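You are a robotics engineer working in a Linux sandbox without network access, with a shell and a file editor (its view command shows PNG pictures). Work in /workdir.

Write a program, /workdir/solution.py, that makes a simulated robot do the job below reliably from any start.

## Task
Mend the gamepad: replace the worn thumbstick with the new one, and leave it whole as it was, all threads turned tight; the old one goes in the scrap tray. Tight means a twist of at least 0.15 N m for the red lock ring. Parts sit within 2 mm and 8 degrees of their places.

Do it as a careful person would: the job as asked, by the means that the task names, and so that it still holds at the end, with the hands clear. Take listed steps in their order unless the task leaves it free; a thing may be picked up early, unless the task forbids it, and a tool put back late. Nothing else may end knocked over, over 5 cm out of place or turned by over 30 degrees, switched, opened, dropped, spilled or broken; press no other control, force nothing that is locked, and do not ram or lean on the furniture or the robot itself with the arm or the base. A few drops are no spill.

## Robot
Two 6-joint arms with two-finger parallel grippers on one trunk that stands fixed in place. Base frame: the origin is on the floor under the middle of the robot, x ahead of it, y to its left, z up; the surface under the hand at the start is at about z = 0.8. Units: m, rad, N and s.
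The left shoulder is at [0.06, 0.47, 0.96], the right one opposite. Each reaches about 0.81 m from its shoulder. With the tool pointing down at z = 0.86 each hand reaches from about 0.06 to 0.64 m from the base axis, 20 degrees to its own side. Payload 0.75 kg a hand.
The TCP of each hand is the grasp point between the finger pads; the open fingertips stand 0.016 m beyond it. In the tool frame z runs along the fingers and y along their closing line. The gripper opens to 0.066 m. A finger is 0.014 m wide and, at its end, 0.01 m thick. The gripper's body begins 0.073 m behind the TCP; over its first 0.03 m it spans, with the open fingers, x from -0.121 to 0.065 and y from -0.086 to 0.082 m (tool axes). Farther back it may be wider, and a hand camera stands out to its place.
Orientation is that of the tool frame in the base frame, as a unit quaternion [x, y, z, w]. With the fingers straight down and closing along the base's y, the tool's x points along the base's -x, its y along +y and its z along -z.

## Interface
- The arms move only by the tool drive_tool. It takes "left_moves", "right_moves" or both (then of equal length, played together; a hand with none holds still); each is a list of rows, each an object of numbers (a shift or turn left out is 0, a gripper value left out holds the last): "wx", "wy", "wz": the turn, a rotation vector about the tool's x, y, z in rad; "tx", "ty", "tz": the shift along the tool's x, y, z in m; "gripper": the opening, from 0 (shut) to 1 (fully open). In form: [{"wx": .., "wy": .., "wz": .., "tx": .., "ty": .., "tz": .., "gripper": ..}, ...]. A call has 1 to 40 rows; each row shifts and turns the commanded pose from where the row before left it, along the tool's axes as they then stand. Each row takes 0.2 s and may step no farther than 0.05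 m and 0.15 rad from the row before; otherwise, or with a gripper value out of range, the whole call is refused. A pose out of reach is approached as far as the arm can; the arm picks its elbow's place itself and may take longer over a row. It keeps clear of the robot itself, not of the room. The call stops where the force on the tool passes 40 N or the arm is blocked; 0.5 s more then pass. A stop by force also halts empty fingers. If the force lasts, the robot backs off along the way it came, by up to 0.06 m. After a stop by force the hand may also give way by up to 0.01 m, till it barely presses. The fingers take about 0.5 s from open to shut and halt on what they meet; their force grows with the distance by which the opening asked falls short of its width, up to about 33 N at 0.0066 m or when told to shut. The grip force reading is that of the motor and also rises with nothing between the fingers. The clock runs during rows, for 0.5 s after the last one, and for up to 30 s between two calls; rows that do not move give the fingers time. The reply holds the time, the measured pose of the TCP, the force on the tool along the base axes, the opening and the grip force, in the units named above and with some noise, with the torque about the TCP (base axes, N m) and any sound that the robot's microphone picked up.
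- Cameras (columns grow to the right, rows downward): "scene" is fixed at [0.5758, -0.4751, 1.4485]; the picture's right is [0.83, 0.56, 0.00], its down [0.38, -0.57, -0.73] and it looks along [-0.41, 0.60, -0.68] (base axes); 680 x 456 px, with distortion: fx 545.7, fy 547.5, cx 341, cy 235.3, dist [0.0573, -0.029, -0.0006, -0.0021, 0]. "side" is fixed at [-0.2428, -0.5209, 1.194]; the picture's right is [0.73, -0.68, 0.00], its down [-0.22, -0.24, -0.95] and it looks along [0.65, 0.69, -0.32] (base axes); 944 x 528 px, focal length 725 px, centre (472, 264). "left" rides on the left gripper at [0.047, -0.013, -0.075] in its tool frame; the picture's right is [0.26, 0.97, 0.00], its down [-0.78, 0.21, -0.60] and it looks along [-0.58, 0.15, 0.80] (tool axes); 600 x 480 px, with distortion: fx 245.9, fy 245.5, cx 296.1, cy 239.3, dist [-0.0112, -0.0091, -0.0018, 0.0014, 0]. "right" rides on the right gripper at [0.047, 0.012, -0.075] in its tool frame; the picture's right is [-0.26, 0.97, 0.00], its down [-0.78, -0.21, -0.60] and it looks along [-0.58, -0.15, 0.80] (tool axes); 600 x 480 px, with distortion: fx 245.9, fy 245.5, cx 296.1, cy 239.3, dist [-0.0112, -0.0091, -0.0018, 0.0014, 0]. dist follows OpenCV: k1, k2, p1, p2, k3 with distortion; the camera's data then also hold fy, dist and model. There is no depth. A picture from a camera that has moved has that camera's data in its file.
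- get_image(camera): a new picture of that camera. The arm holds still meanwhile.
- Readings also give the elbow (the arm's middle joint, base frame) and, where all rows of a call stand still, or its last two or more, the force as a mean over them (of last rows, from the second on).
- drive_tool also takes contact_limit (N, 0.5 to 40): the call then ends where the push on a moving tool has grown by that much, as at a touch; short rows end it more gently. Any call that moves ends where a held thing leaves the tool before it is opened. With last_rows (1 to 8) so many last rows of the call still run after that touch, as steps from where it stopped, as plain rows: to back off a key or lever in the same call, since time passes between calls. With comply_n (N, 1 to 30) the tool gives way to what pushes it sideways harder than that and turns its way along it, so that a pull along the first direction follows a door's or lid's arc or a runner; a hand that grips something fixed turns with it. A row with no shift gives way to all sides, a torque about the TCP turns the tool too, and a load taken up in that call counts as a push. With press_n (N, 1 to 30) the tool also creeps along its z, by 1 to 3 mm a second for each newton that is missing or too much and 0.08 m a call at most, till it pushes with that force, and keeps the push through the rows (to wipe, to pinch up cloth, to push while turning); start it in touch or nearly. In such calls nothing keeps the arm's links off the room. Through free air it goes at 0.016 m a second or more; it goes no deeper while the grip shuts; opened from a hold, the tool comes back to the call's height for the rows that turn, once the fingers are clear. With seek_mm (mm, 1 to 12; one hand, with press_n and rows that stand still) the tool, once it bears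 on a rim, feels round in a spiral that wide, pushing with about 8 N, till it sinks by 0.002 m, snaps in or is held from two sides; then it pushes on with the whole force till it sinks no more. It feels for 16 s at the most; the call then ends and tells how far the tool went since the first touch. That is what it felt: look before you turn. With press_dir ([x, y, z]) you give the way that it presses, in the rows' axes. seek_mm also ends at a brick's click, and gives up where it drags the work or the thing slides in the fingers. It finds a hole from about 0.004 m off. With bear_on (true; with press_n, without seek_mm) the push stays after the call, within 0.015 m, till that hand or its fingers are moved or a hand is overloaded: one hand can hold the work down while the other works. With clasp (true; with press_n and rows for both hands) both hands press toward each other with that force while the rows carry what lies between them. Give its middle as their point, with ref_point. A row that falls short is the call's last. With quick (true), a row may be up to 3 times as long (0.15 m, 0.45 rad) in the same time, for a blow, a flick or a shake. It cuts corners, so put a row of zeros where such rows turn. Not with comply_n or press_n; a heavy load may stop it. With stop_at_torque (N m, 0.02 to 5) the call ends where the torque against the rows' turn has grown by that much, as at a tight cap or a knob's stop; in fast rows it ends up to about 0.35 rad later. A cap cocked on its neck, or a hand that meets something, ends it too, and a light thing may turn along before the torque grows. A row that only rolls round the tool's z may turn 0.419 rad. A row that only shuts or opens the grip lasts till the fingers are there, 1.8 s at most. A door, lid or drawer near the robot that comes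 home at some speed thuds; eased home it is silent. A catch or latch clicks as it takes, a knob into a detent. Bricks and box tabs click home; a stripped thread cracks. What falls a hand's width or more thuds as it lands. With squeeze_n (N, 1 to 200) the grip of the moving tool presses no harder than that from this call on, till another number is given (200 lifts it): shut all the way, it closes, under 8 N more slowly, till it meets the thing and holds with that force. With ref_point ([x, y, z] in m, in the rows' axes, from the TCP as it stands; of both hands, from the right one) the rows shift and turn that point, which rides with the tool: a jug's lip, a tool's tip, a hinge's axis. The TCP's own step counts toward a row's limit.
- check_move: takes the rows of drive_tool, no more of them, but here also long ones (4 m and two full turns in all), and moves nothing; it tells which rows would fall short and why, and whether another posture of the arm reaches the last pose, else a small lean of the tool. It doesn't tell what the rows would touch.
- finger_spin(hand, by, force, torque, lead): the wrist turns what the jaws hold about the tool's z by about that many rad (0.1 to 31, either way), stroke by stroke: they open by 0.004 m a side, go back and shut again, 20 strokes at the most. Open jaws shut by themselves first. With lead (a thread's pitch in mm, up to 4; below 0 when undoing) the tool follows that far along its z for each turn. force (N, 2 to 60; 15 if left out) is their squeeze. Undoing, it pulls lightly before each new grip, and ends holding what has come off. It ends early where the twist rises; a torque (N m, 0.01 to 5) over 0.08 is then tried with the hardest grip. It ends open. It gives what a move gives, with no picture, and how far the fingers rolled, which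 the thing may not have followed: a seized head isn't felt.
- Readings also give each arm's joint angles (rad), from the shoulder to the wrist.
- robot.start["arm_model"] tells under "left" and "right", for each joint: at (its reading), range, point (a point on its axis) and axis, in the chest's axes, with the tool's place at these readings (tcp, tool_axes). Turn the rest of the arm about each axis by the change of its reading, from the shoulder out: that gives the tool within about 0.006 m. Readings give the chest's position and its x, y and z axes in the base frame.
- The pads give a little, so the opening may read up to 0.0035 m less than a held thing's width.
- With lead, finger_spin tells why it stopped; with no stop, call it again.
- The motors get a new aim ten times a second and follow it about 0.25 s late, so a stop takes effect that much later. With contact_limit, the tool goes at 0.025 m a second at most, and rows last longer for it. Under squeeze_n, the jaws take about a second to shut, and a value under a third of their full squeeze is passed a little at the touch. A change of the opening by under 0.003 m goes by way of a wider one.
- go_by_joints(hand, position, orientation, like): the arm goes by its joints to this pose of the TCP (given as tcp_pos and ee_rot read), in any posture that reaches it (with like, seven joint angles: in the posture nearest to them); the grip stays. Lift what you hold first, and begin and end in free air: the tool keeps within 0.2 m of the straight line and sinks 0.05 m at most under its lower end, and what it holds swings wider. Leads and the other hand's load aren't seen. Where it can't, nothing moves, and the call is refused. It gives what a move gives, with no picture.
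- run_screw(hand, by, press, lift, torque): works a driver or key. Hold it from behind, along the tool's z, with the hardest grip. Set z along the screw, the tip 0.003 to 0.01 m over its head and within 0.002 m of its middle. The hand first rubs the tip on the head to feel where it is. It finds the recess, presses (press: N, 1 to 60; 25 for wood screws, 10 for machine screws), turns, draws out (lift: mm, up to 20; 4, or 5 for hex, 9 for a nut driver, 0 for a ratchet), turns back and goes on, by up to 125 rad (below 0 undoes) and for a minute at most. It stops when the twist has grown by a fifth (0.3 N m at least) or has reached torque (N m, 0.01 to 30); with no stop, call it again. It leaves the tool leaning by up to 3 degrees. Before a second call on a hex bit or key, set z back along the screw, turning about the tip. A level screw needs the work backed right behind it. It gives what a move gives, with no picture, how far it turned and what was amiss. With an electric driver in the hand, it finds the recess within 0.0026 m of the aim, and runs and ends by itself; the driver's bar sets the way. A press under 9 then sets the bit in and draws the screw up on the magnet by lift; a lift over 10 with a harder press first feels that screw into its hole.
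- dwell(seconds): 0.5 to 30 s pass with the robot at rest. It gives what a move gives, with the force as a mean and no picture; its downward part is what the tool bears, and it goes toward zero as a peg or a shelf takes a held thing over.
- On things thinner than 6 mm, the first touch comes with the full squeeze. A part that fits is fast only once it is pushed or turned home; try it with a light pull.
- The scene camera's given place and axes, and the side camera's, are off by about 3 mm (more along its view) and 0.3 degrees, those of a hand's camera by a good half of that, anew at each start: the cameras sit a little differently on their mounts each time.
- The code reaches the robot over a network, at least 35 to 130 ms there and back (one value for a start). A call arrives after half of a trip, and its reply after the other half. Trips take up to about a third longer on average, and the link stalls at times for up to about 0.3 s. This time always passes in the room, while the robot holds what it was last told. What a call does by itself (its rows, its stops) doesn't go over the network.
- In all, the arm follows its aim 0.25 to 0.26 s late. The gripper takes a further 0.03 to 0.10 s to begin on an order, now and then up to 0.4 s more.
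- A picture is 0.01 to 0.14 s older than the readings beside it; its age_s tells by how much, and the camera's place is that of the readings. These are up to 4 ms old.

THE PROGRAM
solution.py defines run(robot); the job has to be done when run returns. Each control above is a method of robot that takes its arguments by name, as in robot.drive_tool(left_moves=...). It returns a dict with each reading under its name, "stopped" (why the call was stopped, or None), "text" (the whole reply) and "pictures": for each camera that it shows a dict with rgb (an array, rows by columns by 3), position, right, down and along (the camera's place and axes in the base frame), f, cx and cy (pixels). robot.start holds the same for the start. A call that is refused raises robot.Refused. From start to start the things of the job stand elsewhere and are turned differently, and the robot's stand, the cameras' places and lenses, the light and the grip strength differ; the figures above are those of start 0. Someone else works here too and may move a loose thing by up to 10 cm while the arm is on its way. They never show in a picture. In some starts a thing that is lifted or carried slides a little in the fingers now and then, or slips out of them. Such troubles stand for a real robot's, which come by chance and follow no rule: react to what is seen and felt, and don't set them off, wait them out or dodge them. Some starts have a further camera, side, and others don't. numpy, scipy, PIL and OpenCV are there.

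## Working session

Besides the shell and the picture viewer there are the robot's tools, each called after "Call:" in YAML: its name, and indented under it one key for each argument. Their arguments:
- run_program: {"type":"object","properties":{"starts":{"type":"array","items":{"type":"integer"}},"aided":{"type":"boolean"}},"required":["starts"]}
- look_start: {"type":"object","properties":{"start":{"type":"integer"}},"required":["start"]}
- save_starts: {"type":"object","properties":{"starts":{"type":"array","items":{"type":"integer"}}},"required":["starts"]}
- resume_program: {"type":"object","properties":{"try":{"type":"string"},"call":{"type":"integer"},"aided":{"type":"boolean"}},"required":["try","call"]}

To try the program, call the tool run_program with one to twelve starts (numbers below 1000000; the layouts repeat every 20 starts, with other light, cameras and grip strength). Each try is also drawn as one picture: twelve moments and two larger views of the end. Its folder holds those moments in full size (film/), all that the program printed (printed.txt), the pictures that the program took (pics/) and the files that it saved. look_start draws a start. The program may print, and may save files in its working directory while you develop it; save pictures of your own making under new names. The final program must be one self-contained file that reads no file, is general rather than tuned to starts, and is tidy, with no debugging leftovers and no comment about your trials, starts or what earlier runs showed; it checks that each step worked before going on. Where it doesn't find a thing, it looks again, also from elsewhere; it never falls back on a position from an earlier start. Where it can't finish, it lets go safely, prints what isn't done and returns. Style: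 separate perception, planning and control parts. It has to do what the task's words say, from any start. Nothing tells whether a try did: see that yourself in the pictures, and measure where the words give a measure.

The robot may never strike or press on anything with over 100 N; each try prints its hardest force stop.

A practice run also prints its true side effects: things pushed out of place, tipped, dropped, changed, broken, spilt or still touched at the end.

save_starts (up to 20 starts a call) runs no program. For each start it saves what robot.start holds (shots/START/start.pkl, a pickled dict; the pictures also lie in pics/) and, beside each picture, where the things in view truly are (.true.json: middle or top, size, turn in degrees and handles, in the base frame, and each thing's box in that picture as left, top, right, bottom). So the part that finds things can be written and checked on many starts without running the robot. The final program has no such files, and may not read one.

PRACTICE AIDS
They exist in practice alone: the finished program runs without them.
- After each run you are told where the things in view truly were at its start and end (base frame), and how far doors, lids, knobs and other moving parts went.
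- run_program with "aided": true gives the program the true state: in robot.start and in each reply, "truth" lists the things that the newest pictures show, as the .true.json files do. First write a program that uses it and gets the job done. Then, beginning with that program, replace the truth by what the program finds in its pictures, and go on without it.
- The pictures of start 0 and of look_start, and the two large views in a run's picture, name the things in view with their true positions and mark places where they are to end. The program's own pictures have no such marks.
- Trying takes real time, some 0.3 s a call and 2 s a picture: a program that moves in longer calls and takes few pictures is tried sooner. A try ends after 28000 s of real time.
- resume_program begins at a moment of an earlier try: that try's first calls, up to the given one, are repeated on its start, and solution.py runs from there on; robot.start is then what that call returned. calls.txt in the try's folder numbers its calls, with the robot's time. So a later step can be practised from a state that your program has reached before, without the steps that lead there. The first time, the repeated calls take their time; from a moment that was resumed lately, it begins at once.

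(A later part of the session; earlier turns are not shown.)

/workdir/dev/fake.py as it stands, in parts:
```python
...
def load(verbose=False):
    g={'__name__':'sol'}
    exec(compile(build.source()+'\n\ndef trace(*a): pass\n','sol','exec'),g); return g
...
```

Call:
run_program:
  starts: [232,233,234,235,236,237,238,239,240,241,242,243]
  aided: true

```text
start 232: the program ran to its end; ended at 793 s after 595 calls; force stops 0; side effects: none; picture: runs/045_start232/film.png
truly, at the start (base frame, m): new thumbstick middle [0.215, -0.159, 0.82], turned 134.0 degrees; red lock ring middle [0.313, 0.071, 0.835], turned -90.0 degrees; black oval cover middle [0.313, 0.045, 0.837], turned -90.0 degrees; worn thumbstick middle [0.313, 0.071, 0.836], turned -90.0 degrees; pad scrap top [0.282, -0.203, 0.804], turned -90.0 degrees; repair card middle [0.411, -0.175, 0.85], turned -90.0 degrees; white gamepad middle [0.317, 0.045, 0.826], turned -90.0 degrees; spare part block middle [0.275, -0.107, 0.806], turned -90.0 degrees; scrap tray middle [0.282, -0.203, 0.811], turned -90.0 degrees; white trackball middle [0.401, 0.234, 0.818], turned -105.0 degrees; blue parts tray middle [0.401, 0.234, 0.808], turned -105.0 degrees; steel parts dish middle [0.55, -0.18, 0.821], turned -90.0 degrees; kitchen scale tare button middle [0.514, 0.285, 0.819], slid to -0.0 (shut 0.0, open 0.002); grey resin ball cup middle [0.62, 0.17, 0.806], turned -90.0 degrees; cell tester key middle [0.638, 0.042, 0.818], slid to -0.0 (shut 0.0, open 0.002); white battery cell middle [0.629, -0.05, 0.807], turned -90.0 degrees
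truly, at the end (base frame, m): new thumbstick middle [0.312, 0.072, 0.836], turned 89.0 degrees; red lock ring middle [0.312, 0.072, 0.835], turned -125.0 degrees; black oval cover middle [0.312, 0.046, 0.837], turned -89.0 degrees; worn thumbstick middle [0.279, -0.197, 0.814], turned 72.0 degrees; pad scrap top [0.282, -0.202, 0.804], turned -90.0 degrees; scrap tray middle [0.282, -0.202, 0.811], turned -90.0 degrees; white trackball middle [0.401, 0.234, 0.818], turned -105.0 degrees; blue parts tray middle [0.401, 0.234, 0.808], turned -105.0 degrees; repair card middle [0.411, -0.175, 0.85], turned -90.0 degrees; kitchen scale tare button middle [0.514, 0.285, 0.819], slid to -0.0 (shut 0.0, open 0.002); spare part block middle [0.275, -0.107, 0.806], turned -90.0 degrees; gamepad back shell middle [0.525, 0.587, 0.821], turned -90.0 degrees; left rear paddle middle [0.525, 0.627, 0.83], slid to -0.0 (shut 0.0, open 0.001); white gamepad middle [0.316, 0.046, 0.826], turned -89.0 degrees; kitchen scale middle [0.6, 0.34, 0.809], turned -90.0 degrees; steel parts dish middle [0.55, -0.18, 0.821], turned -90.0 degrees
truly, parts that move: kitchen scale tare button slides from 0 (shut) to 2 (open) mm: -0 at the start, -0 to -0 on the way, -0 at the end; cell tester key slides from 0 (shut) to 2 (open) mm: -0 at the start, -0 to -0 on the way, -0 at the end; left rear paddle slides from 0 (shut) to 1 (open) mm: -0 at the start, -0 to -0 on the way, -0 at the end; sprung contact slides from 0 (shut) to 5 (open) mm: -0 at the start, -0 to -0 on the way, -0 at the end
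The gamepad is mended.
calls 595 pics 87 real 1409 cpu 80 sim 792.6

start 233: the program ran to its end; ended at 829 s after 618 calls; force stops 0; side effects: none; picture: runs/045_start233/film.png
truly, at the start (base frame, m): new thumbstick middle [0.376, 0.123, 0.82], turned 174.0 degrees; red lock ring middle [0.313, 0.021, 0.835], turned -90.0 degrees; black oval cover middle [0.313, -0.005, 0.837], turned -90.0 degrees; worn thumbstick middle [0.313, 0.021, 0.836], turned -90.0 degrees; pad scrap top [0.282, -0.253, 0.804], turned -90.0 degrees; repair card middle [0.399, -0.228, 0.85], turned -84.0 degrees; spare part block middle [0.275, -0.157, 0.806], turned -90.0 degrees; white trackball middle [0.44, 0.081, 0.818], turned -87.0 degrees; white gamepad middle [0.317, -0.005, 0.826], turned -90.0 degrees; blue parts tray middle [0.44, 0.081, 0.808], turned -87.0 degrees; scrap tray middle [0.282, -0.253, 0.811], turned -90.0 degrees; kitchen scale tare button middle [0.514, 0.235, 0.819], slid to -0.0 (shut 0.0, open 0.002); steel parts dish middle [0.55, -0.23, 0.821], turned -90.0 degrees; grey resin ball cup middle [0.62, 0.12, 0.806], turned -90.0 degrees; white battery cell middle [0.629, -0.1, 0.807], turned -90.0 degrees; cell tester key middle [0.638, -0.008, 0.818], slid to -0.0 (shut 0.0, open 0.002)
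truly, at the end (base frame, m): new thumbstick middle [0.314, 0.021, 0.836], turned 89.0 degrees; red lock ring middle [0.314, 0.021, 0.835], turned 108.0 degrees; black oval cover middle [0.313, -0.005, 0.837], turned -92.0 degrees; worn thumbstick middle [0.282, -0.239, 0.814], turned 81.0 degrees; pad scrap top [0.281, -0.253, 0.804], turned -90.0 degrees; scrap tray middle [0.281, -0.253, 0.811], turned -90.0 degrees; repair card middle [0.399, -0.228, 0.85], turned -84.0 degrees; spare part block middle [0.275, -0.157, 0.806], turned -90.0 degrees; gamepad back shell middle [0.525, 0.537, 0.821], turned -90.0 degrees; kitchen scale tare button middle [0.514, 0.235, 0.819], slid to -0.0 (shut 0.0, open 0.002); left rear paddle middle [0.525, 0.577, 0.83], slid to -0.0 (shut 0.0, open 0.001); steel parts dish middle [0.55, -0.23, 0.821], turned -90.0 degrees; white trackball middle [0.44, 0.081, 0.818], turned -87.0 degrees
truly, parts that move: kitchen scale tare button slides from 0 (shut) to 2 (open) mm: -0 at the start, -0 to -0 on the way, -0 at the end; cell tester key slides from 0 (shut) to 2 (open) mm: -0 at the start, -0 to -0 on the way, -0 at the end; left rear paddle slides from 0 (shut) to 1 (open) mm: -0 at the start, -0 to -0 on the way, -0 at the end; sprung contact slides from 0 (shut) to 5 (open) mm: -0 at the start, -0 to -0 on the way, -0 at the end; top drawer slides from 0 (shut) to 315 (open) mm: 0 at the start, 0 to 0 on the way, 0 at the end
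screw ring tight: the lock ring is not seen where it was
The gamepad is mended.
calls 618 pics 96 real 1474 cpu 88 sim 828.4

start 234: the program ran to its end; ended at 744 s after 552 calls; force stops 0; side effects: none; picture: runs/045_start234/film.png
truly, at the start (base frame, m): new thumbstick middle [0.267, 0.079, 0.82], turned 32.0 degrees; red lock ring middle [0.363, 0.221, 0.835], turned -90.0 degrees; black oval cover middle [0.363, 0.195, 0.837], turned -90.0 degrees; worn thumbstick middle [0.363, 0.221, 0.836], turned -90.0 degrees; pad scrap top [0.332, -0.053, 0.804], turned -90.0 degrees; scrap tray middle [0.332, -0.053, 0.811], turned -90.0 degrees; spare part block middle [0.325, 0.043, 0.806], turned -90.0 degrees; repair card middle [0.452, -0.012, 0.85], turned -91.0 degrees; white trackball middle [0.383, 0.401, 0.818], turned -115.0 degrees; blue parts tray middle [0.383, 0.401, 0.808], turned -115.0 degrees; white gamepad middle [0.367, 0.195, 0.826], turned -90.0 degrees; kitchen scale tare button middle [0.564, 0.435, 0.819], slid to -0.0 (shut 0.0, open 0.002); steel parts dish middle [0.6, -0.03, 0.821], turned -90.0 degrees
truly, at the end (base frame, m): new thumbstick middle [0.363, 0.221, 0.836], turned 87.0 degrees; red lock ring middle [0.363, 0.221, 0.835], turned -178.0 degrees; black oval cover middle [0.362, 0.195, 0.837], turned -91.0 degrees; worn thumbstick middle [0.333, -0.055, 0.824], turned -89.0 degrees; pad scrap top [0.333, -0.054, 0.804], turned -90.0 degrees; white trackball middle [0.383, 0.401, 0.818], turned -115.0 degrees; blue parts tray middle [0.383, 0.401, 0.808], turned -115.0 degrees; white gamepad middle [0.366, 0.195, 0.826], turned -91.0 degrees; kitchen scale tare button middle [0.564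, 0.435, 0.819], slid to -0.0 (shut 0.0, open 0.002); spare part block middle [0.325, 0.043, 0.806], turned -90.0 degrees; scrap tray middle [0.333, -0.054, 0.811], turned -90.0 degrees
truly, parts that move: kitchen scale tare button slides from 0 (shut) to 2 (open) mm: -0 at the start, -0 to -0 on the way, -0 at the end; cell tester key slides from 0 (shut) to 2 (open) mm: -0 at the start, -0 to -0 on the way, -0 at the end; sprung contact slides from 0 (shut) to 5 (open) mm: -0 at the start, -0 to -0 on the way, -0 at the end; top drawer slides from 0 (shut) to 315 (open) mm: 0 at the start, 0 to 0 on the way, 0 at the end; second drawer slides from 0 (shut) to 315 (open) mm: 0 at the start, 0 to 0 on the way, 0 at the end
The gamepad is mended.
calls 552 pics 85 real 1293 cpu 53 sim 744.0

start 235: the program ran to its end; ended at 847 s after 651 calls; force stops 0; side effects: none; picture: runs/045_start235/film.png
truly, at the start (base frame, m): new thumbstick middle [0.424, 0.042, 0.82], turned 56.0 degrees; red lock ring middle [0.313, 0.121, 0.835], turned -90.0 degrees; black oval cover middle [0.313, 0.095, 0.837], turned -90.0 degrees; worn thumbstick middle [0.313, 0.121, 0.836], turned -90.0 degrees; pad scrap top [0.282, -0.153, 0.804], turned -90.0 degrees; repair card middle [0.402, -0.125, 0.85], turned -91.0 degrees; white trackball middle [0.39, 0.24, 0.818], turned -108.0 degrees; blue parts tray middle [0.39, 0.24, 0.808], turned -108.0 degrees; spare part block middle [0.275, -0.057, 0.806], turned -90.0 degrees; scrap tray middle [0.282, -0.153, 0.811], turned -90.0 degrees; white gamepad middle [0.317, 0.095, 0.826], turned -90.0 degrees; kitchen scale tare button middle [0.514, 0.335, 0.819], slid to -0.0 (shut 0.0, open 0.002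); steel parts dish middle [0.55, -0.13, 0.821], turned -90.0 degrees; grey resin ball cup middle [0.62, 0.22, 0.806], turned -90.0 degrees; cell tester key middle [0.638, 0.092, 0.818], slid to -0.0 (shut 0.0, open 0.002); white battery cell middle [0.629, 0.0, 0.807], turned -90.0 degrees
truly, at the end (base frame, m): new thumbstick middle [0.312, 0.122, 0.836], turned -91.0 degrees; red lock ring middle [0.312, 0.122, 0.835], turned 132.0 degrees; black oval cover middle [0.312, 0.096, 0.837], turned -88.0 degrees; worn thumbstick middle [0.28, -0.139, 0.814], turned 118.0 degrees; pad scrap top [0.283, -0.15, 0.804], turned -90.0 degrees; white trackball middle [0.39, 0.24, 0.818], turned -108.0 degrees; blue parts tray middle [0.39, 0.24, 0.808], turned -108.0 degrees; scrap tray middle [0.283, -0.15, 0.811], turned -90.0 degrees; kitchen scale tare button middle [0.514, 0.335, 0.819], slid to -0.0 (shut 0.0, open 0.002); repair card middle [0.402, -0.125, 0.85], turned -91.0 degrees; white gamepad middle [0.316, 0.096, 0.826], turned -89.0 degrees; spare part block middle [0.275, -0.057, 0.806], turned -90.0 degrees; kitchen scale middle [0.6, 0.39, 0.809], turned -90.0 degrees; gamepad back shell middle [0.525, 0.637, 0.821], turned -90.0 degrees
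truly, parts that move: kitchen scale tare button slides from 0 (shut) to 2 (open) mm: -0 at the start, -0 to -0 on the way, -0 at the end; cell tester key slides from 0 (shut) to 2 (open) mm: -0 at the start, -0 to -0 on the way, -0 at the end; sprung contact slides from 0 (shut) to 5 (open) mm: -0 at the start, -0 to -0 on the way, -0 at the end
The gamepad is mended.
calls 651 pics 95 real 1476 cpu 69 sim 846.6

start 236: the program ran to its end; ended at 799 s after 605 calls; force stops 0; side effects: none; picture: runs/045_start236/film.png
truly, at the start (base frame, m): new thumbstick middle [0.361, -0.042, 0.81], turned -23.0 degrees; red lock ring middle [0.413, 0.171, 0.835], turned -90.0 degrees; black oval cover middle [0.413, 0.145, 0.837], turned -90.0 degrees; worn thumbstick middle [0.413, 0.171, 0.836], turned -90.0 degrees; pad scrap top [0.382, -0.105, 0.804], turned -89.0 degrees; spare part block middle [0.391, -0.003, 0.806], turned -111.0 degrees; scrap tray middle [0.382, -0.105, 0.811], turned -89.0 degrees; repair card middle [0.499, -0.065, 0.85], turned -89.0 degrees; white trackball middle [0.541, 0.245, 0.818], turned -119.0 degrees; blue parts tray middle [0.541, 0.245, 0.808], turned -119.0 degrees; kitchen scale tare button middle [0.614, 0.385, 0.819], slid to -0.0 (shut 0.0, open 0.002); white gamepad middle [0.417, 0.145, 0.826], turned -90.0 degrees; kitchen scale middle [0.7, 0.44, 0.809], turned -90.0 degrees; grey resin ball cup middle [0.72, 0.27, 0.806], turned -90.0 degrees; steel parts dish middle [0.65, -0.08, 0.821], turned -90.0 degrees
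truly, at the end (base frame, m): new thumbstick middle [0.413, 0.171, 0.836], turned 86.0 degrees; red lock ring middle [0.413, 0.171, 0.835], turned -157.0 degrees; black oval cover middle [0.412, 0.145, 0.837], turned -92.0 degrees; worn thumbstick middle [0.384, -0.105, 0.824], turned -89.0 degrees; pad scrap top [0.383, -0.106, 0.804], turned -89.0 degrees; white gamepad middle [0.416, 0.145, 0.826], turned -92.0 degrees; scrap tray middle [0.383, -0.106, 0.811], turned -89.0 degrees; white trackball middle [0.541, 0.245, 0.818], turned -119.0 degrees; blue parts tray middle [0.541, 0.245, 0.808], turned -119.0 degrees; kitchen scale tare button middle [0.614, 0.385, 0.819], slid to -0.0 (shut 0.0, open 0.002)
truly, parts that move: kitchen scale tare button slides from 0 (shut) to 2 (open) mm: -0 at the start, -0 to -0 on the way, -0 at the end; cell tester key slides from 0 (shut) to 2 (open) mm: -0 at the start, -0 to -0 on the way, -0 at the end; sprung contact slides from 0 (shut) to 5 (open) mm: -0 at the start, -0 to -0 on the way, -0 at the end; top drawer slides from 0 (shut) to 315 (open) mm: 0 at the start, 0 to 0 on the way, 0 at the end
plug in new stick: no hand can take the new thumbstick to its place
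The gamepad is mended.
calls 605 pics 94 real 1399 cpu 73 sim 799.3

start 237: the program ran to its end; ended at 768 s after 566 calls; force stops 0; side effects: none; picture: runs/045_start237/film.png
truly, at the start (base frame, m): new thumbstick middle [0.415, -0.062, 0.82], turned 47.0 degrees; red lock ring middle [0.313, 0.021, 0.835], turned -90.0 degrees; black oval cover middle [0.313, -0.005, 0.837], turned -90.0 degrees; worn thumbstick middle [0.313, 0.021, 0.836], turned -90.0 degrees; pad scrap top [0.282, -0.253, 0.804], turned -90.0 degrees; white gamepad middle [0.317, -0.005, 0.826], turned -90.0 degrees; white trackball middle [0.353, 0.219, 0.818], turned -110.0 degrees; blue parts tray middle [0.353, 0.219, 0.808], turned -110.0 degrees; spare part block middle [0.275, -0.157, 0.806], turned -90.0 degrees; kitchen scale tare button middle [0.514, 0.235, 0.819], slid to -0.0 (shut 0.0, open 0.002); repair card middle [0.404, -0.214, 0.85], turned -93.0 degrees; scrap tray middle [0.282, -0.253, 0.811], turned -90.0 degrees; grey resin ball cup middle [0.62, 0.12, 0.806], turned -90.0 degrees; cell tester key middle [0.638, -0.008, 0.818], slid to -0.0 (shut 0.0, open 0.002); sprung contact middle [0.669, 0.045, 0.824], slid to -0.0 (shut 0.0, open 0.005); cell tester middle [0.66, 0.02, 0.814], turned -90.0 degrees
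truly, at the end (base frame, m): new thumbstick middle [0.312, 0.022, 0.836], turned 89.0 degrees; red lock ring middle [0.312, 0.022, 0.835], turned -120.0 degrees; black oval cover middle [0.312, -0.004, 0.837], turned -89.0 degrees; worn thumbstick middle [0.282, -0.24, 0.814], turned 88.0 degrees; pad scrap top [0.282, -0.253, 0.804], turned -90.0 degrees; scrap tray middle [0.282, -0.253, 0.811], turned -90.0 degrees; white trackball middle [0.353, 0.219, 0.818], turned -110.0 degrees; repair card middle [0.404, -0.214, 0.85], turned -93.0 degrees; blue parts tray middle [0.353, 0.219, 0.808], turned -110.0 degrees; spare part block middle [0.275, -0.157, 0.806], turned -90.0 degrees; gamepad back shell middle [0.525, 0.537, 0.821], turned -90.0 degrees; kitchen scale tare button middle [0.514, 0.235, 0.819], slid to -0.0 (shut 0.0, open 0.002); left rear paddle middle [0.525, 0.577, 0.83], slid to -0.0 (shut 0.0, open 0.001); steel parts dish middle [0.55, -0.23, 0.821], turned -90.0 degrees
truly, parts that move: kitchen scale tare button slides from 0 (shut) to 2 (open) mm: -0 at the start, -0 to -0 on the way, -0 at the end; cell tester key slides from 0 (shut) to 2 (open) mm: -0 at the start, -0 to -0 on the way, -0 at the end; sprung contact slides from 0 (shut) to 5 (open) mm: -0 at the start, -0 to -0 on the way, -0 at the end; left rear paddle slides from 0 (shut) to 1 (open) mm: -0 at the start, -0 to -0 on the way, -0 at the end
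press cover on: the cover is not seen where it was
The gamepad is mended.
calls 566 pics 91 real 1381 cpu 85 sim 768.3

start 238: the program ran to its end; ended at 808 s after 604 calls; force stops 0; side effects: none; picture: runs/045_start238/film.png
truly, at the start (base frame, m): new thumbstick middle [0.284, -0.041, 0.82], turned -73.0 degrees; red lock ring middle [0.363, 0.071, 0.835], turned -90.0 degrees; black oval cover middle [0.363, 0.045, 0.837], turned -90.0 degrees; worn thumbstick middle [0.363, 0.071, 0.836], turned -90.0 degrees; pad scrap top [0.332, -0.203, 0.804], turned -90.0 degrees; white gamepad middle [0.367, 0.045, 0.826], turned -90.0 degrees; white trackball middle [0.457, 0.212, 0.818], turned -94.0 degrees; blue parts tray middle [0.457, 0.212, 0.808], turned -94.0 degrees; spare part block middle [0.325, -0.107, 0.806], turned -90.0 degrees; scrap tray middle [0.332, -0.203, 0.811], turned -90.0 degrees; repair card middle [0.445, -0.176, 0.85], turned -90.0 degrees; kitchen scale tare button middle [0.564, 0.285, 0.819], slid to -0.0 (shut 0.0, open 0.002); grey resin ball cup middle [0.67, 0.17, 0.806], turned -90.0 degrees; steel parts dish middle [0.6, -0.18, 0.821], turned -90.0 degrees; cell tester key middle [0.688, 0.042, 0.818], slid to -0.0 (shut 0.0, open 0.002)
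truly, at the end (base frame, m): new thumbstick middle [0.363, 0.072, 0.836], turned -90.0 degrees; red lock ring middle [0.363, 0.072, 0.835], turned 46.0 degrees; black oval cover middle [0.362, 0.046, 0.837], turned -90.0 degrees; worn thumbstick middle [0.321, -0.192, 0.814], turned 122.0 degrees; pad scrap top [0.332, -0.202, 0.804], turned -90.0 degrees; scrap tray middle [0.332, -0.202, 0.811], turned -90.0 degrees; white trackball middle [0.457, 0.212, 0.818], turned -94.0 degrees; repair card middle [0.445, -0.176, 0.85], turned -90.0 degrees; blue parts tray middle [0.457, 0.212, 0.808], turned -94.0 degrees; spare part block middle [0.325, -0.107, 0.806], turned -90.0 degrees; kitchen scale tare button middle [0.564, 0.285, 0.819], slid to -0.0 (shut 0.0, open 0.002); white gamepad middle [0.366, 0.046, 0.826], turned -90.0 degrees
truly, parts that move: kitchen scale tare button slides from 0 (shut) to 2 (open) mm: -0 at the start, -0 to -0 on the way, -0 at the end; cell tester key slides from 0 (shut) to 2 (open) mm: -0 at the start, -0 to -0 on the way, -0 at the end; sprung contact slides from 0 (shut) to 5 (open) mm: -0 at the start, -0 to -0 on the way, -0 at the end; top drawer slides from 0 (shut) to 315 (open) mm: 0 at the start, 0 to 0 on the way, 0 at the end; second drawer slides from 0 (shut) to 315 (open) mm: 0 at the start, 0 to 0 on the way, 0 at the end
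screw ring tight: the lock ring is not seen where it was
The gamepad is mended.
calls 604 pics 89 real 1405 cpu 82 sim 808.2

start 239: the program ran to its end; ended at 978 s after 770 calls; force stops 0; side effects: none; picture: runs/045_start239/film.png
truly, at the start (base frame, m): new thumbstick middle [0.271, -0.006, 0.816], turned -167.0 degrees; red lock ring middle [0.313, 0.121, 0.835], turned -90.0 degrees; black oval cover middle [0.313, 0.095, 0.837], turned -90.0 degrees; worn thumbstick middle [0.313, 0.121, 0.836], turned -90.0 degrees; pad scrap top [0.282, -0.153, 0.804], turned -90.0 degrees; spare part block middle [0.261, -0.048, 0.806], turned -95.0 degrees; scrap tray middle [0.282, -0.153, 0.811], turned -90.0 degrees; repair card middle [0.404, -0.127, 0.85], turned -93.0 degrees; white gamepad middle [0.317, 0.095, 0.826], turned -90.0 degrees; white trackball middle [0.444, 0.209, 0.818], turned -96.0 degrees; blue parts tray middle [0.444, 0.209, 0.808], turned -96.0 degrees; steel parts dish middle [0.55, -0.13, 0.821], turned -90.0 degrees; kitchen scale tare button middle [0.514, 0.335, 0.819], slid to -0.0 (shut 0.0, open 0.002); white battery cell middle [0.629, 0.0, 0.807], turned -90.0 degrees
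truly, at the end (base frame, m): new thumbstick middle [0.313, 0.121, 0.836], turned 86.0 degrees; red lock ring middle [0.313, 0.121, 0.835], turned -165.0 degrees; black oval cover middle [0.313, 0.095, 0.837], turned -92.0 degrees; worn thumbstick middle [0.27, -0.141, 0.814], turned 112.0 degrees; pad scrap top [0.284, -0.151, 0.804], turned -90.0 degrees; scrap tray middle [0.284, -0.151, 0.811], turned -90.0 degrees; white trackball middle [0.444, 0.209, 0.818], turned -96.0 degrees; kitchen scale tare button middle [0.514, 0.335, 0.819], slid to -0.0 (shut 0.0, open 0.002); blue parts tray middle [0.444, 0.209, 0.808], turned -96.0 degrees; repair card middle [0.404, -0.127, 0.85], turned -93.0 degrees; white gamepad middle [0.317, 0.095, 0.826], turned -92.0 degrees; spare part block middle [0.261, -0.049, 0.806], turned -96.0 degrees; kitchen scale middle [0.6, 0.39, 0.809], turned -90.0 degrees; gamepad back shell middle [0.525, 0.637, 0.821], turned -90.0 degrees
truly, parts that move: kitchen scale tare button slides from 0 (shut) to 2 (open) mm: -0 at the start, -0 to -0 on the way, -0 at the end; cell tester key slides from 0 (shut) to 2 (open) mm: -0 at the start, -0 to -0 on the way, -0 at the end; sprung contact slides from 0 (shut) to 5 (open) mm: -0 at the start, -0 to -0 on the way, -0 at the end
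plug in new stick: the new thumbstick is not seen where it was
plug in new stick: no hand can take the new thumbstick to its place
The gamepad is mended.
calls 770 pics 119 real 1708 cpu 90 sim 977.9

start 240: the program ran to its end; ended at 805 s after 596 calls; force stops 0; side effects: none; picture: runs/045_start240/film.png
truly, at the start (base frame, m): new thumbstick middle [0.384, 0.216, 0.82], turned 3.0 degrees; red lock ring middle [0.363, 0.121, 0.835], turned -90.0 degrees; black oval cover middle [0.363, 0.095, 0.837], turned -90.0 degrees; worn thumbstick middle [0.363, 0.121, 0.836], turned -90.0 degrees; pad scrap top [0.332, -0.153, 0.804], turned -90.0 degrees; spare part block middle [0.325, -0.057, 0.806], turned -90.0 degrees; scrap tray middle [0.332, -0.153, 0.811], turned -90.0 degrees; repair card middle [0.444, -0.117, 0.85], turned -97.0 degrees; white gamepad middle [0.367, 0.095, 0.826], turned -90.0 degrees; white trackball middle [0.47, 0.285, 0.818], turned -114.0 degrees; blue parts tray middle [0.47, 0.285, 0.808], turned -114.0 degrees; kitchen scale tare button middle [0.564, 0.335, 0.819], slid to -0.0 (shut 0.0, open 0.002); steel parts dish middle [0.6, -0.13, 0.821], turned -90.0 degrees
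truly, at the end (base frame, m): new thumbstick middle [0.364, 0.121, 0.836], turned -94.0 degrees; red lock ring middle [0.364, 0.121, 0.835], turned -177.0 degrees; black oval cover middle [0.363, 0.095, 0.837], turned -92.0 degrees; worn thumbstick middle [0.333, -0.138, 0.814], turned 82.0 degrees; pad scrap top [0.332, -0.152, 0.804], turned -90.0 degrees; white trackball middle [0.47, 0.285, 0.818], turned -114.0 degrees; scrap tray middle [0.332, -0.152, 0.811], turned -90.0 degrees; blue parts tray middle [0.47, 0.285, 0.808], turned -114.0 degrees; white gamepad middle [0.367, 0.095, 0.826], turned -92.0 degrees; kitchen scale tare button middle [0.564, 0.335, 0.819], slid to -0.0 (shut 0.0, open 0.002); repair card middle [0.444, -0.117, 0.85], turned -97.0 degrees; spare part block middle [0.325, -0.057, 0.806], turned -90.0 degrees
truly, parts that move: kitchen scale tare button slides from 0 (shut) to 2 (open) mm: -0 at the start, -0 to -0 on the way, -0 at the end; cell tester key slides from 0 (shut) to 2 (open) mm: -0 at the start, -0 to -0 on the way, -0 at the end; sprung contact slides from 0 (shut) to 5 (open) mm: -0 at the start, -0 to -0 on the way, -0 at the end; top drawer slides from 0 (shut) to 315 (open) mm: 0 at the start, 0 to 0 on the way, 0 at the end
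The gamepad is mended.
calls 596 pics 89 real 1380 cpu 71 sim 805.3

start 241: the program ran to its end; ended at 832 s after 675 calls; force stops 0; side effects: none; picture: runs/045_start241/film.png
truly, at the start (base frame, m): new thumbstick middle [0.22, -0.003, 0.82], turned -125.0 degrees; red lock ring middle [0.313, 0.121, 0.835], turned -90.0 degrees; black oval cover middle [0.313, 0.095, 0.837], turned -90.0 degrees; worn thumbstick middle [0.313, 0.121, 0.836], turned -90.0 degrees; pad scrap top [0.282, -0.153, 0.804], turned -90.0 degrees; repair card middle [0.404, -0.109, 0.85], turned -84.0 degrees; scrap tray middle [0.282, -0.153, 0.811], turned -90.0 degrees; spare part block middle [0.275, -0.057, 0.806], turned -90.0 degrees; white gamepad middle [0.317, 0.095, 0.826], turned -90.0 degrees; steel parts dish middle [0.55, -0.13, 0.821], turned -90.0 degrees; white trackball middle [0.333, 0.306, 0.818], turned -95.0 degrees; blue parts tray middle [0.333, 0.306, 0.808], turned -95.0 degrees; kitchen scale tare button middle [0.514, 0.335, 0.819], slid to -0.0 (shut 0.0, open 0.002); white battery cell middle [0.629, 0.0, 0.807], turned -90.0 degrees; purple battery cell middle [0.659, 0.0, 0.807], turned -90.0 degrees; lab beaker middle [0.71, -0.145, 0.847], turned -90.0 degrees
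truly, at the end (base frame, m): new thumbstick middle [0.314, 0.121, 0.836], turned 88.0 degrees; red lock ring middle [0.314, 0.121, 0.835], turned 135.0 degrees; black oval cover middle [0.313, 0.095, 0.837], turned -92.0 degrees; worn thumbstick middle [0.283, -0.154, 0.824], turned -55.0 degrees; pad scrap top [0.282, -0.152, 0.804], turned -90.0 degrees; white trackball middle [0.333, 0.306, 0.818], turned -95.0 degrees; blue parts tray middle [0.333, 0.306, 0.808], turned -95.0 degrees; scrap tray middle [0.282, -0.152, 0.811], turned -90.0 degrees; kitchen scale tare button middle [0.514, 0.335, 0.819], slid to -0.0 (shut 0.0, open 0.002); white gamepad middle [0.317, 0.094, 0.826], turned -93.0 degrees; repair card middle [0.404, -0.109, 0.85], turned -84.0 degrees; right rear paddle middle [0.525, 0.597, 0.83], slid to -0.0 (shut 0.0, open 0.001); spare part block middle [0.275, -0.057, 0.806], turned -90.0 degrees; kitchen scale middle [0.6, 0.39, 0.809], turned -90.0 degrees; gamepad back shell middle [0.525, 0.637, 0.821], turned -90.0 degrees
truly, parts that move: kitchen scale tare button slides from 0 (shut) to 2 (open) mm: -0 at the start, -0 to -0 on the way, -0 at the end; right rear paddle slides from 0 (shut) to 1 (open) mm: -0 at the start, -0 to -0 on the way, -0 at the end; cell tester key slides from 0 (shut) to 2 (open) mm: -0 at the start, -0 to -0 on the way, -0 at the end; sprung contact slides from 0 (shut) to 5 (open) mm: -0 at the start, -0 to -0 on the way, -0 at the end
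The gamepad is mended.
calls 675 pics 101 real 1507 cpu 73 sim 831.5

start 242: the program ran to its end; ended at 808 s after 621 calls; force stops 0; side effects: none; picture: runs/045_start242/film.png
truly, at the start (base frame, m): new thumbstick middle [0.326, -0.065, 0.81], turned 124.0 degrees; red lock ring middle [0.313, 0.121, 0.835], turned -90.0 degrees; black oval cover middle [0.313, 0.095, 0.837], turned -90.0 degrees; worn thumbstick middle [0.313, 0.121, 0.836], turned -90.0 degrees; pad scrap top [0.282, -0.153, 0.804], turned -90.0 degrees; repair card middle [0.396, -0.115, 0.85], turned -92.0 degrees; scrap tray middle [0.282, -0.153, 0.811], turned -90.0 degrees; spare part block middle [0.275, -0.057, 0.806], turned -90.0 degrees; white gamepad middle [0.317, 0.095, 0.826], turned -90.0 degrees; white trackball middle [0.346, 0.311, 0.818], turned -64.0 degrees; steel parts dish middle [0.55, -0.13, 0.821], turned -90.0 degrees; blue parts tray middle [0.346, 0.311, 0.808], turned -64.0 degrees; kitchen scale tare button middle [0.514, 0.335, 0.819], slid to -0.0 (shut 0.0, open 0.002); white battery cell middle [0.629, 0.0, 0.807], turned -90.0 degrees; purple battery cell middle [0.659, 0.0, 0.807], turned -90.0 degrees; lab beaker middle [0.71, -0.145, 0.847], turned -90.0 degrees
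truly, at the end (base frame, m): new thumbstick middle [0.314, 0.121, 0.836], turned 87.0 degrees; red lock ring middle [0.314, 0.121, 0.835], turned -75.0 degrees; black oval cover middle [0.313, 0.095, 0.837], turned -92.0 degrees; worn thumbstick middle [0.271, -0.139, 0.814], turned 123.0 degrees; pad scrap top [0.282, -0.152, 0.804], turned -90.0 degrees; white trackball middle [0.346, 0.311, 0.818], turned -64.0 degrees; blue parts tray middle [0.346, 0.311, 0.808], turned -64.0 degrees; scrap tray middle [0.282, -0.152, 0.811], turned -90.0 degrees; kitchen scale tare button middle [0.514, 0.335, 0.819], slid to -0.0 (shut 0.0, open 0.002); white gamepad middle [0.317, 0.094, 0.826], turned -92.0 degrees; repair card middle [0.396, -0.115, 0.85], turned -92.0 degrees; spare part block middle [0.275, -0.057, 0.806], turned -90.0 degrees; kitchen scale middle [0.6, 0.39, 0.809], turned -90.0 degrees; gamepad back shell middle [0.525, 0.637, 0.821], turned -90.0 degrees
truly, parts that move: kitchen scale tare button slides from 0 (shut) to 2 (open) mm: -0 at the start, -0 to -0 on the way, -0 at the end; cell tester key slides from 0 (shut) to 2 (open) mm: -0 at the start, -0 to -0 on the way, -0 at the end; sprung contact slides from 0 (shut) to 5 (open) mm: -0 at the start, -0 to -0 on the way, -0 at the end
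plug in new stick: no hand can take the new thumbstick to its place
The gamepad is mended.
calls 621 pics 92 real 1447 cpu 78 sim 808.3

start 243: the program ran to its end; ended at 727 s after 557 calls; force stops 0; side effects: none; picture: runs/045_start243/film.png
truly, at the start (base frame, m): new thumbstick middle [0.387, 0.081, 0.82], turned 93.0 degrees; red lock ring middle [0.413, 0.221, 0.835], turned -90.0 degrees; black oval cover middle [0.413, 0.195, 0.837], turned -90.0 degrees; worn thumbstick middle [0.413, 0.221, 0.836], turned -90.0 degrees; pad scrap top [0.382, -0.053, 0.804], turned -90.0 degrees; scrap tray middle [0.382, -0.053, 0.811], turned -90.0 degrees; spare part block middle [0.375, 0.043, 0.806], turned -90.0 degrees; repair card middle [0.499, -0.013, 0.85], turned -92.0 degrees; white gamepad middle [0.417, 0.195, 0.826], turned -90.0 degrees; white trackball middle [0.52, 0.374, 0.818], turned -118.0 degrees; blue parts tray middle [0.52, 0.374, 0.808], turned -118.0 degrees; steel parts dish middle [0.65, -0.03, 0.821], turned -90.0 degrees; kitchen scale tare button middle [0.614, 0.435, 0.819], slid to -0.0 (shut 0.0, open 0.002); white battery cell middle [0.729, 0.1, 0.807], turned -90.0 degrees
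truly, at the end (base frame, m): new thumbstick middle [0.412, 0.222, 0.836], turned 91.0 degrees; red lock ring middle [0.412, 0.222, 0.835], turned 177.0 degrees; black oval cover middle [0.412, 0.196, 0.837], turned -89.0 degrees; worn thumbstick middle [0.392, -0.062, 0.814], turned 123.0 degrees; pad scrap top [0.382, -0.053, 0.804], turned -90.0 degrees; white gamepad middle [0.416, 0.196, 0.826], turned -89.0 degrees; white trackball middle [0.52, 0.374, 0.818], turned -118.0 degrees; blue parts tray middle [0.52, 0.374, 0.808], turned -118.0 degrees; kitchen scale tare button middle [0.614, 0.435, 0.819], slid to -0.0 (shut 0.0, open 0.002)
truly, parts that move: kitchen scale tare button slides from 0 (shut) to 2 (open) mm: -0 at the start, -0 to -0 on the way, -0 at the end; cell tester key slides from 0 (shut) to 2 (open) mm: -0 at the start, -0 to -0 on the way, -0 at the end; sprung contact slides from 0 (shut) to 5 (open) mm: -0 at the start, -0 to -0 on the way, -0 at the end
The gamepad is mended.
calls 557 pics 86 real 1304 cpu 55 sim 727.1
```

```bash
cd /workdir; for s in $(seq 232 243); do d=runs/045_start$s; echo "$s twist: $(grep ' twist ' $d/trace.txt | tail -n 3 | awk '{printf "%s/%s ",$3,$4}') wound $(grep ' wound ' $d/trace.txt | tail -n1 | awk '{print $3}') heard: $(grep HEARD $d/trace.txt | cut -d' ' -f3- | cut -c1-40 | tr '\n' '|')"; done; ls runs/045_start232 runs/045_start232/pics | head -30; cat dev/tr.sh
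```

```text
232 twist: 0.22/0.16 0.30/0.27 0.27/0.27  wound 2.00 heard: pop|pop|snap|snap|
233 twist: 0.19/0.28 0.28/0.31 0.27/0.28  wound 1.97 heard: pop|pop|snap|snap|
234 twist: 0.08/0.17 0.29/0.33 0.30/0.41  wound 1.97 heard: pop|pop|snap|snap|
235 twist: 0.24/0.31 0.28/0.31 0.29/0.30  wound 1.98 heard: pop|snap|snap|
236 twist: 0.24/0.32 0.27/0.35 0.26/0.32  wound 2.00 heard: pop|pop|snap|snap|
237 twist: 0.20/0.35 0.28/0.37 0.25/0.36  wound 1.97 heard: pop|pop|snap|snap|
238 twist: 0.23/0.30 0.27/0.31 0.26/0.33  wound 2.04 heard: pop|pop|snap|snap|
239 twist: 0.22/0.31 0.25/0.37 0.33/0.42  wound 2.00 heard: pop|pop|snap|snap|
240 twist: 0.21/0.29 0.31/0.34 0.31/0.41  wound 1.99 heard: pop|pop|snap|snap|
241 twist: 0.25/0.32 0.30/0.41 0.32/0.41  wound 2.00 heard: pop|pop|snap|snap|
242 twist: 0.20/0.34 0.30/0.39 0.28/0.42  wound 2.00 heard: pop|pop|snap|snap|
243 twist: 0.23/0.29 0.27/0.26 0.28/0.33  wound 2.07 heard: pop|pop|snap|snap|
runs/045_start232:
calls.txt
film
film.png
log.pkl
pics
printed.txt
solution.py
trace.txt

runs/045_start232/pics:
000_left.json
000_left.png
000_right.json
000_right.png
000_scene.json
000_scene.png
000_side.json
000_side.png
006_right.json
006_right.png
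009_right.json
009_right.png
011_right.json
011_right.png
014_right.json
014_right.png
018_left.json
018_left.png
020_left.json
#!/bin/bash
# tr.sh run stage [m]  : key lines (or with moves) of a stage
f=$(ls -d /workdir/runs/$1*|head -1)/trace.txt
if [ "$3" = m ]; then awk -v s="$2" '/=====/{f=($3==s)} f' $f | grep -v ' pic ' | cut -c1-${4:-135}
else awk -v s="$2" '/=====/{if($3==s)f=1} f' $f | grep -E '=====|TRUTH|HEARD|drawn|offset|put |plan|TROUBLE|twist|pressed|find|Error|aside|wound|tray area' | cut -c1-130; fi
```

View /workdir/runs/045_start239/film.png

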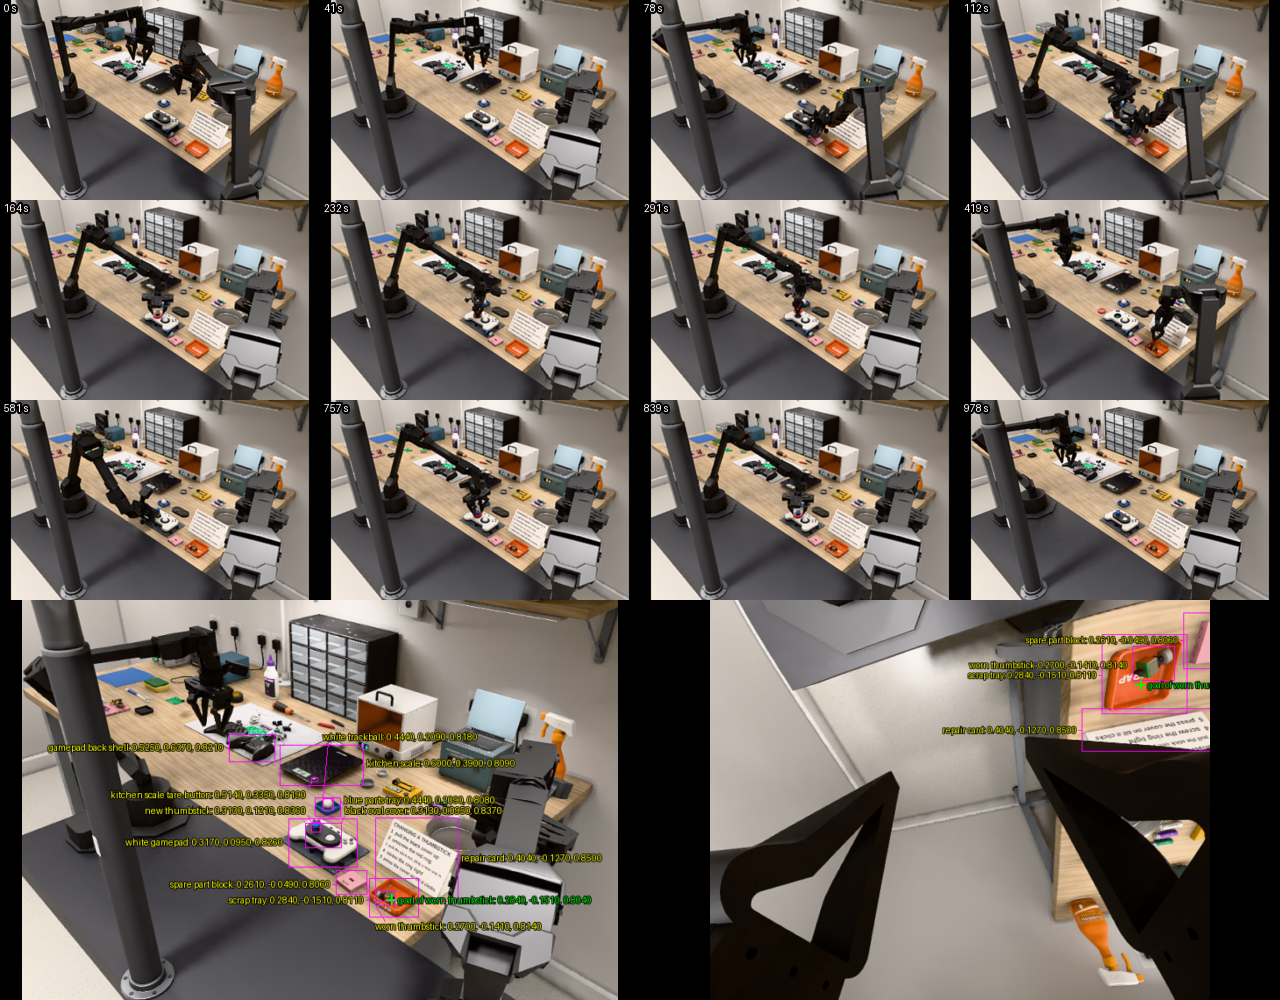

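```bash
cd /workdir; for d in runs/04[0-5]_start*; do [ -f $d/trace.txt ] && echo "$(grep HEARD $d/trace.txt | cut -d' ' -f3- | cut -c1-30 | tr '\n' '|')"; done | sort | uniq -c | sort -rn; dev/tr.sh 045_start235 remove_cover | head -14;  dev/tr.sh 045_start235 scrap_worn_stick | head -14
```

```text
     52 pop|pop|snap|snap|
      2 pop|snap|snap|
      2 pop|pop|
      2 
      1 pop|pop|snap|
      1 pop|
20 ===== remove_cover
20 plan cover left 2.12 51.68 [ 0.   0.  51.6] h-90.0 s180.0
51 TRUTH cover [-1. -1. 37.] 0.00 0
52 HEARD pop
53 drawn 5.72 pad lifted 0.37
71 drawn 20.77 pad lifted 0.40
80 aside [ 0. -1.  0.] -3.12
80 TRUTH cover [136.  46.  17.] 0.00 0
91 put cover height 1.55 [-1.3  1.1 -1.5]
91 TRUTH cover [136.  44.   6.] 1.00 0
95 TRUTH cover [136.  44.   6.] 1.00 0
96 ===== remove_ring
115 TRUTH lock ring [-1. 26. 35.] 0.00 0
121 offset 0.28 -0.19 0.01
224 ===== scrap_worn_stick
224 plan worn thumbstick right 2.29 19.50 [ 0.9 18.7 57. ] h90.1 s150.0
261 TRUTH worn thumbstick [ 0. 26. 36.] -1.00 0
263 drawn 8.45 pad lifted -0.84
281 drawn 20.29 pad lifted 0.09
290 aside [1.6 0.1 0. ] -5.38
290 TRUTH worn thumbstick [ -33. -246.   30.] 42.00 21
298 put worn thumbstick height 8.69 [-0.2 -2.9 -8.7]
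298 TRUTH worn thumbstick [ -32. -244.   24.] 43.00 22
301 aside [1.  0.2 0. ] -4.35
301 TRUTH worn thumbstick [ -31. -246.   30.] 43.00 19
310 put worn thumbstick height 8.09 [-0.9 -2.6 -8.1]
310 TRUTH worn thumbstick [ -30. -244.   25.] 42.00 20
312 aside [ 3.5 -4.2  0. ] 5.76
```

```bash
cd /workdir; for d in runs/04[0-5]_start*; do [ -f $d/trace.txt ] && echo "$d $(grep HEARD $d/trace.txt | cut -d' ' -f3- | cut -c1-30 | tr '\n' '|')"; done | grep -v 'pop|pop|snap|snap|'; python - <<'E'
import pickle
L=pickle.load(open('/workdir/runs/045_start235/log.pkl','rb'))
for i in range(259,268):
    n,kw,r=L[i]; print(i,n,r.get('t'),r.get('heard'),[l for l in r.get('text','').splitlines() if 'hear' in l.lower() or 'sound' in l.lower()], r.get('right_tcp_pos'), r.get('right_ft_force'), r.get('right_opening'))
E
dev/tr.sh 045_start235 scrap_worn_stick m | awk '$1>=296 && $1<=335' | cut -c1-150
```

```text
runs/040_start144 
runs/041_start202 pop|pop|
runs/041_start207 pop|
runs/041_start208 
runs/041_start209 pop|pop|snap|
runs/042_start207 pop|pop|
runs/044_start229 pop|snap|snap|
runs/045_start235 pop|snap|snap|
259 drive_tool 378.0 None [] [0.3172, 0.1078, 0.8514] [2.9, 7.1, -0.7] 0.0321
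260 drive_tool 379.2 None [] [0.3171, 0.1079, 0.8516] [4.7, 7.0, -0.4] 0.0321
261 drive_tool 380.4 None [] [0.3174, 0.1082, 0.8518] [3.6, 6.8, -0.3] 0.0178
262 drive_tool 382.0 None [] [0.3177, 0.1083, 0.8574] [2.7, 6.2, -4.4] 0.0178
263 get_image None None [] None None None
264 drive_tool 384.3 None [] [0.3192, 0.1132, 0.8593] [-1.1, -4.5, 2.0] 0.0179
265 drive_tool 385.5 None [] [0.3193, 0.1132, 0.858] [3.0, 2.3, 2.4] 0.0179
266 drive_tool 386.8 None [] [0.3194, 0.1133, 0.8579] [0.8, 1.6, 1.7] 0.0179
267 drive_tool 388.0 None [] [0.3193, 0.1132, 0.8579] [0.6, 1.0, 1.5] 0.0179
296    r [ -32.  -244.8   45.2] h-62 l14 err [0.3 2.9 4. ] push-3 F [ 1.8  1.5 11.1] op17.8 
297    r [ -32.3 -244.5   45.3] h-61 l13 err [-0.3  0.3  0.1] push0 F [-0.4 -0.8 -1.7] op17.8 
298   fit worn thumbstick 0.43 55 [ -25.6 -253.5   14.6] h29.7 s28.9 [-0.3 -3.  -1.4 -5.5  0.   0.2]
298   fit scrap tray 0.97 109 [ -30.7 -247.5    0.1] h-0.0 s1.0 [ 0.6  0.7 -0.3 -0.   0.2  0.1]
298 put worn thumbstick height 8.69 [-0.2 -2.9 -8.7]
298 TRUTH worn thumbstick [ -32. -244.   24.] 43.00 22
299    r [ -30.6 -246.6   53.4] h-61 l18 err [-0.1  1.6  4.6]  F [-0.2  0.1  1.1] op17.8 
300    r [ -30.8 -247.6   50.5] h-61 l17 err [-0.2  0.6  1.7]  F [-0.4 -0.7 -1.7] op17.8 
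301   fit worn thumbstick 0.42 52 [ -26.6 -253.5   18.8] h28.9 s21.9 [-0.7 -1.2 -1.  -2.3  0.8 -0.8]
301   fit scrap tray 0.96 109 [ -30.4 -247.     0.1] h-0.1 s1.4 [ 0.3  0.5  0.1 -0.1  0.4 -0. ]
301 aside [1.  0.2 0. ] -4.35
301 TRUTH worn thumbstick [ -31. -246.   30.] 43.00 19
302    r [ -30.8 -247.9   49.1] h-61 l17 err [0.5 0.2 1. ] push0 F [-0.8 -1.5  2.7] op17.8 
303    r [ -30.1 -247.4   47.6] h-61 l17 err [1.2 1.  1. ] push0 F [ 0.6 -0.8  2.8] op17.8 
304    r [ -29.9 -247.6   45.4] h-61 l17 err [0.6 0.4 0.3] push0 F [-0.5 -1.7  4.5] op17.8 
305    r [ -29.7 -247.3   45.3] h-62 l17 err [0.5 0.5 1.1] push0 F [-2.5 -2.6  6.9] op17.8 
306    r [ -29.2 -246.5   45.4] h-62 l17 err [0.8 2.  2.2] push-1 F [-0.3 -2.  11.3] op17.8 
307    r [ -29.1 -246.3   45.3] h-62 l17 err [0.4 2.3 3.1] push-2 F [ 1.6 -0.9 11.3] op17.8 
308    r [ -29.3 -245.3   45. ] h-62 l17 err [0.2 3.9 3.8] push-3 F [ 2.3  2.2 12.3] op17.8 
309    r [ -29.5 -245.    45.3] h-61 l17 err [-0.1  0.3  0.2] push0 F [-0.8 -0.7 -2.1] op17.8 
310   fit worn thumbstick 0.41 54 [ -23.7 -251.9   15.4] h29.8 s24.9 [-0.  -3.3  0.2 -5.2  0.1  0.3]
310   fit scrap tray 0.95 111 [ -29.6 -246.     0.1] h-0.0 s1.6 [ 0.8  1.   0.  -0.   0.1  0.1]
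310 put worn thumbstick height 8.09 [-0.9 -2.6 -8.1]
310 TRUTH worn thumbstick [ -30. -244.   25.] 42.00 20
311    r [ -28.7 -246.5   50. ] h-61 l17 err [0.2 1.1 1.1]  F [ 1.5  0.1 -1.2] op17.8 
312   fit worn thumbstick 0.57 39 [ -30.9 -250.5    9.5] h13.6 s14.7 [ -4.8   6.4  -7.8   5.5   5.9 -15.5]
312   fit scrap tray 0.95 110 [ -29.6 -246.3    0.4] h-0.0 s2.1 [-0.  -0.3  0.2 -0.1  0.5  0. ]
312 aside [ 3.5 -4.2  0. ] 5.76
313    r [ -28.3 -244.    57.7] h-45 l13 err [-2.2  1.1 -0.4]  F [-0.3 -0.2 -1. ] op17.8 
314   fit worn thumbstick 0.52 37 [ -26.4 -251.8   18.8] h30.4 s21.2 [ 0.5 -1.3  0.9 -1.9 -0.6  0. ]
314   fit scrap tray 0.98 106 [ -29.7 -245.4    1.3] h-0.2 s2.1 [-0.1  0.8  0.9  0.4  0.1 -0.2]
314 aside [1.1 0.3 0. ] -2.77
314 TRUTH worn thumbstick [ -28. -245.   37.] 61.00 25
315    r [ -28. -244.   56.] h-45 l13 err [0.7 0.4 0.8] push0 F [-0.4 -0.2  2.1] op17.8 
316    r [ -27.8 -244.    53.8] h-45 l13 err [0.7 0.5 0.3] push0 F [-0.7 -1.6  1.8] op17.8 
317    r [ -27.6 -244.1   53.4] h-45 l13 err [0.3 0.1 0.4] push0 F [-0.4 -0.3  2.7] op17.8 
318    r [ -27.2 -243.6   53.2] h-45 l13 err [ 0.4  0.5 -0.2] push0 F [ 1.6  1.7 -2.5] op17.8 
319    r [ -26.7 -243.2   51.3] h-45 l12 err [1.1 1.  0.7] push0 F [-0.1  0.7  2.3] op17.8 
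320    r [ -27.3 -243.8   49.3] h-45 l13 err [0.5 0.4 0.5] push0 F [ 0.  -0.6  2.6] op17.8 
321    r [ -26.7 -243.5   45.8] h-45 l12 err [ 1.   0.6 -1. ] push0 F [-2.  -0.9  2. ] op17.8 
322    r [ -26.6 -243.5   45.5] h-45 l12 err [1.1 0.5 2.1] push0 F [-4.4 -5.3  8. ] op17.8 
323    r [ -26.5 -243.2   45.5] h-45 l13 err [1.  1.5 3.5] push-1 F [-0.1 -0.1 12.5] op17.8 
324    r [ -26.5 -243.    45.4] h-44 l13 err [0.9 2.5 4.2] push-2 F [ 1.3  0.5 13.4] op17.8 
325    r [ -27.  -242.9   45.3] h-44 l12 err [0.5 3.4 5.1] push-3 F [ 1.1  2.  11.3] op17.8 
326    r [ -27.1 -242.7   45.4] h-44 l12 err [-0.2  0.2  0.1] push0 F [-0.3  0.   1.7] op17.8 
327   fit worn thumbstick 0.59 46 [ -22.9 -253.9    8. ] h29.9 s28.1 [ 0.3 -4.2 -0.  -6.6 -0.5 -1.4]
327   fit scrap tray 0.97 111 [ -29.3 -245.5    1.6] h-0.3 s2.0 [ 0.4 -0.   0.3  0.3 -0.2 -0.1]
327 put worn thumbstick height 0.66 [-2.7  1.5 -0.7]
327 TRUTH worn thumbstick [ -27. -244.   24.] 61.00 26
328    r [ -27.1 -242.5   45.6] h-44 l12 err [0.1 0.2 0.2] push0 F [-0.5 -1.2 -1.5] op17.8 
329    r [ -27.  -242.4   45.7] h-44 l12 err [0. 0. 0.] push0 F [-0.9 -0.5 -0.7] op30.5 
330    r [ -26.4 -241.8   94.2] h-44 l12 err [0.6 0.5 3.6]  F [ 0.5 -1.   0.1] op30.5 
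331    r [ -26.4 -241.8   94.2] h-44 l12 err [0. 0. 0.] push0 F [0.5 0.2 0.4] op65.8 
332    r [ -43.3 -266.6  132.6] h-59 l13 err [-0.5  2.3  3.8]  F [0.1 0.2 0.5] op65.8 
333   fit scrap tray 0.99 138 [ -31.6 -246.4    0.8] h0.6 s1.9 [-2.3 -0.9 -0.9 -1.5 -0.5  0.9]
333 tray area 565
```

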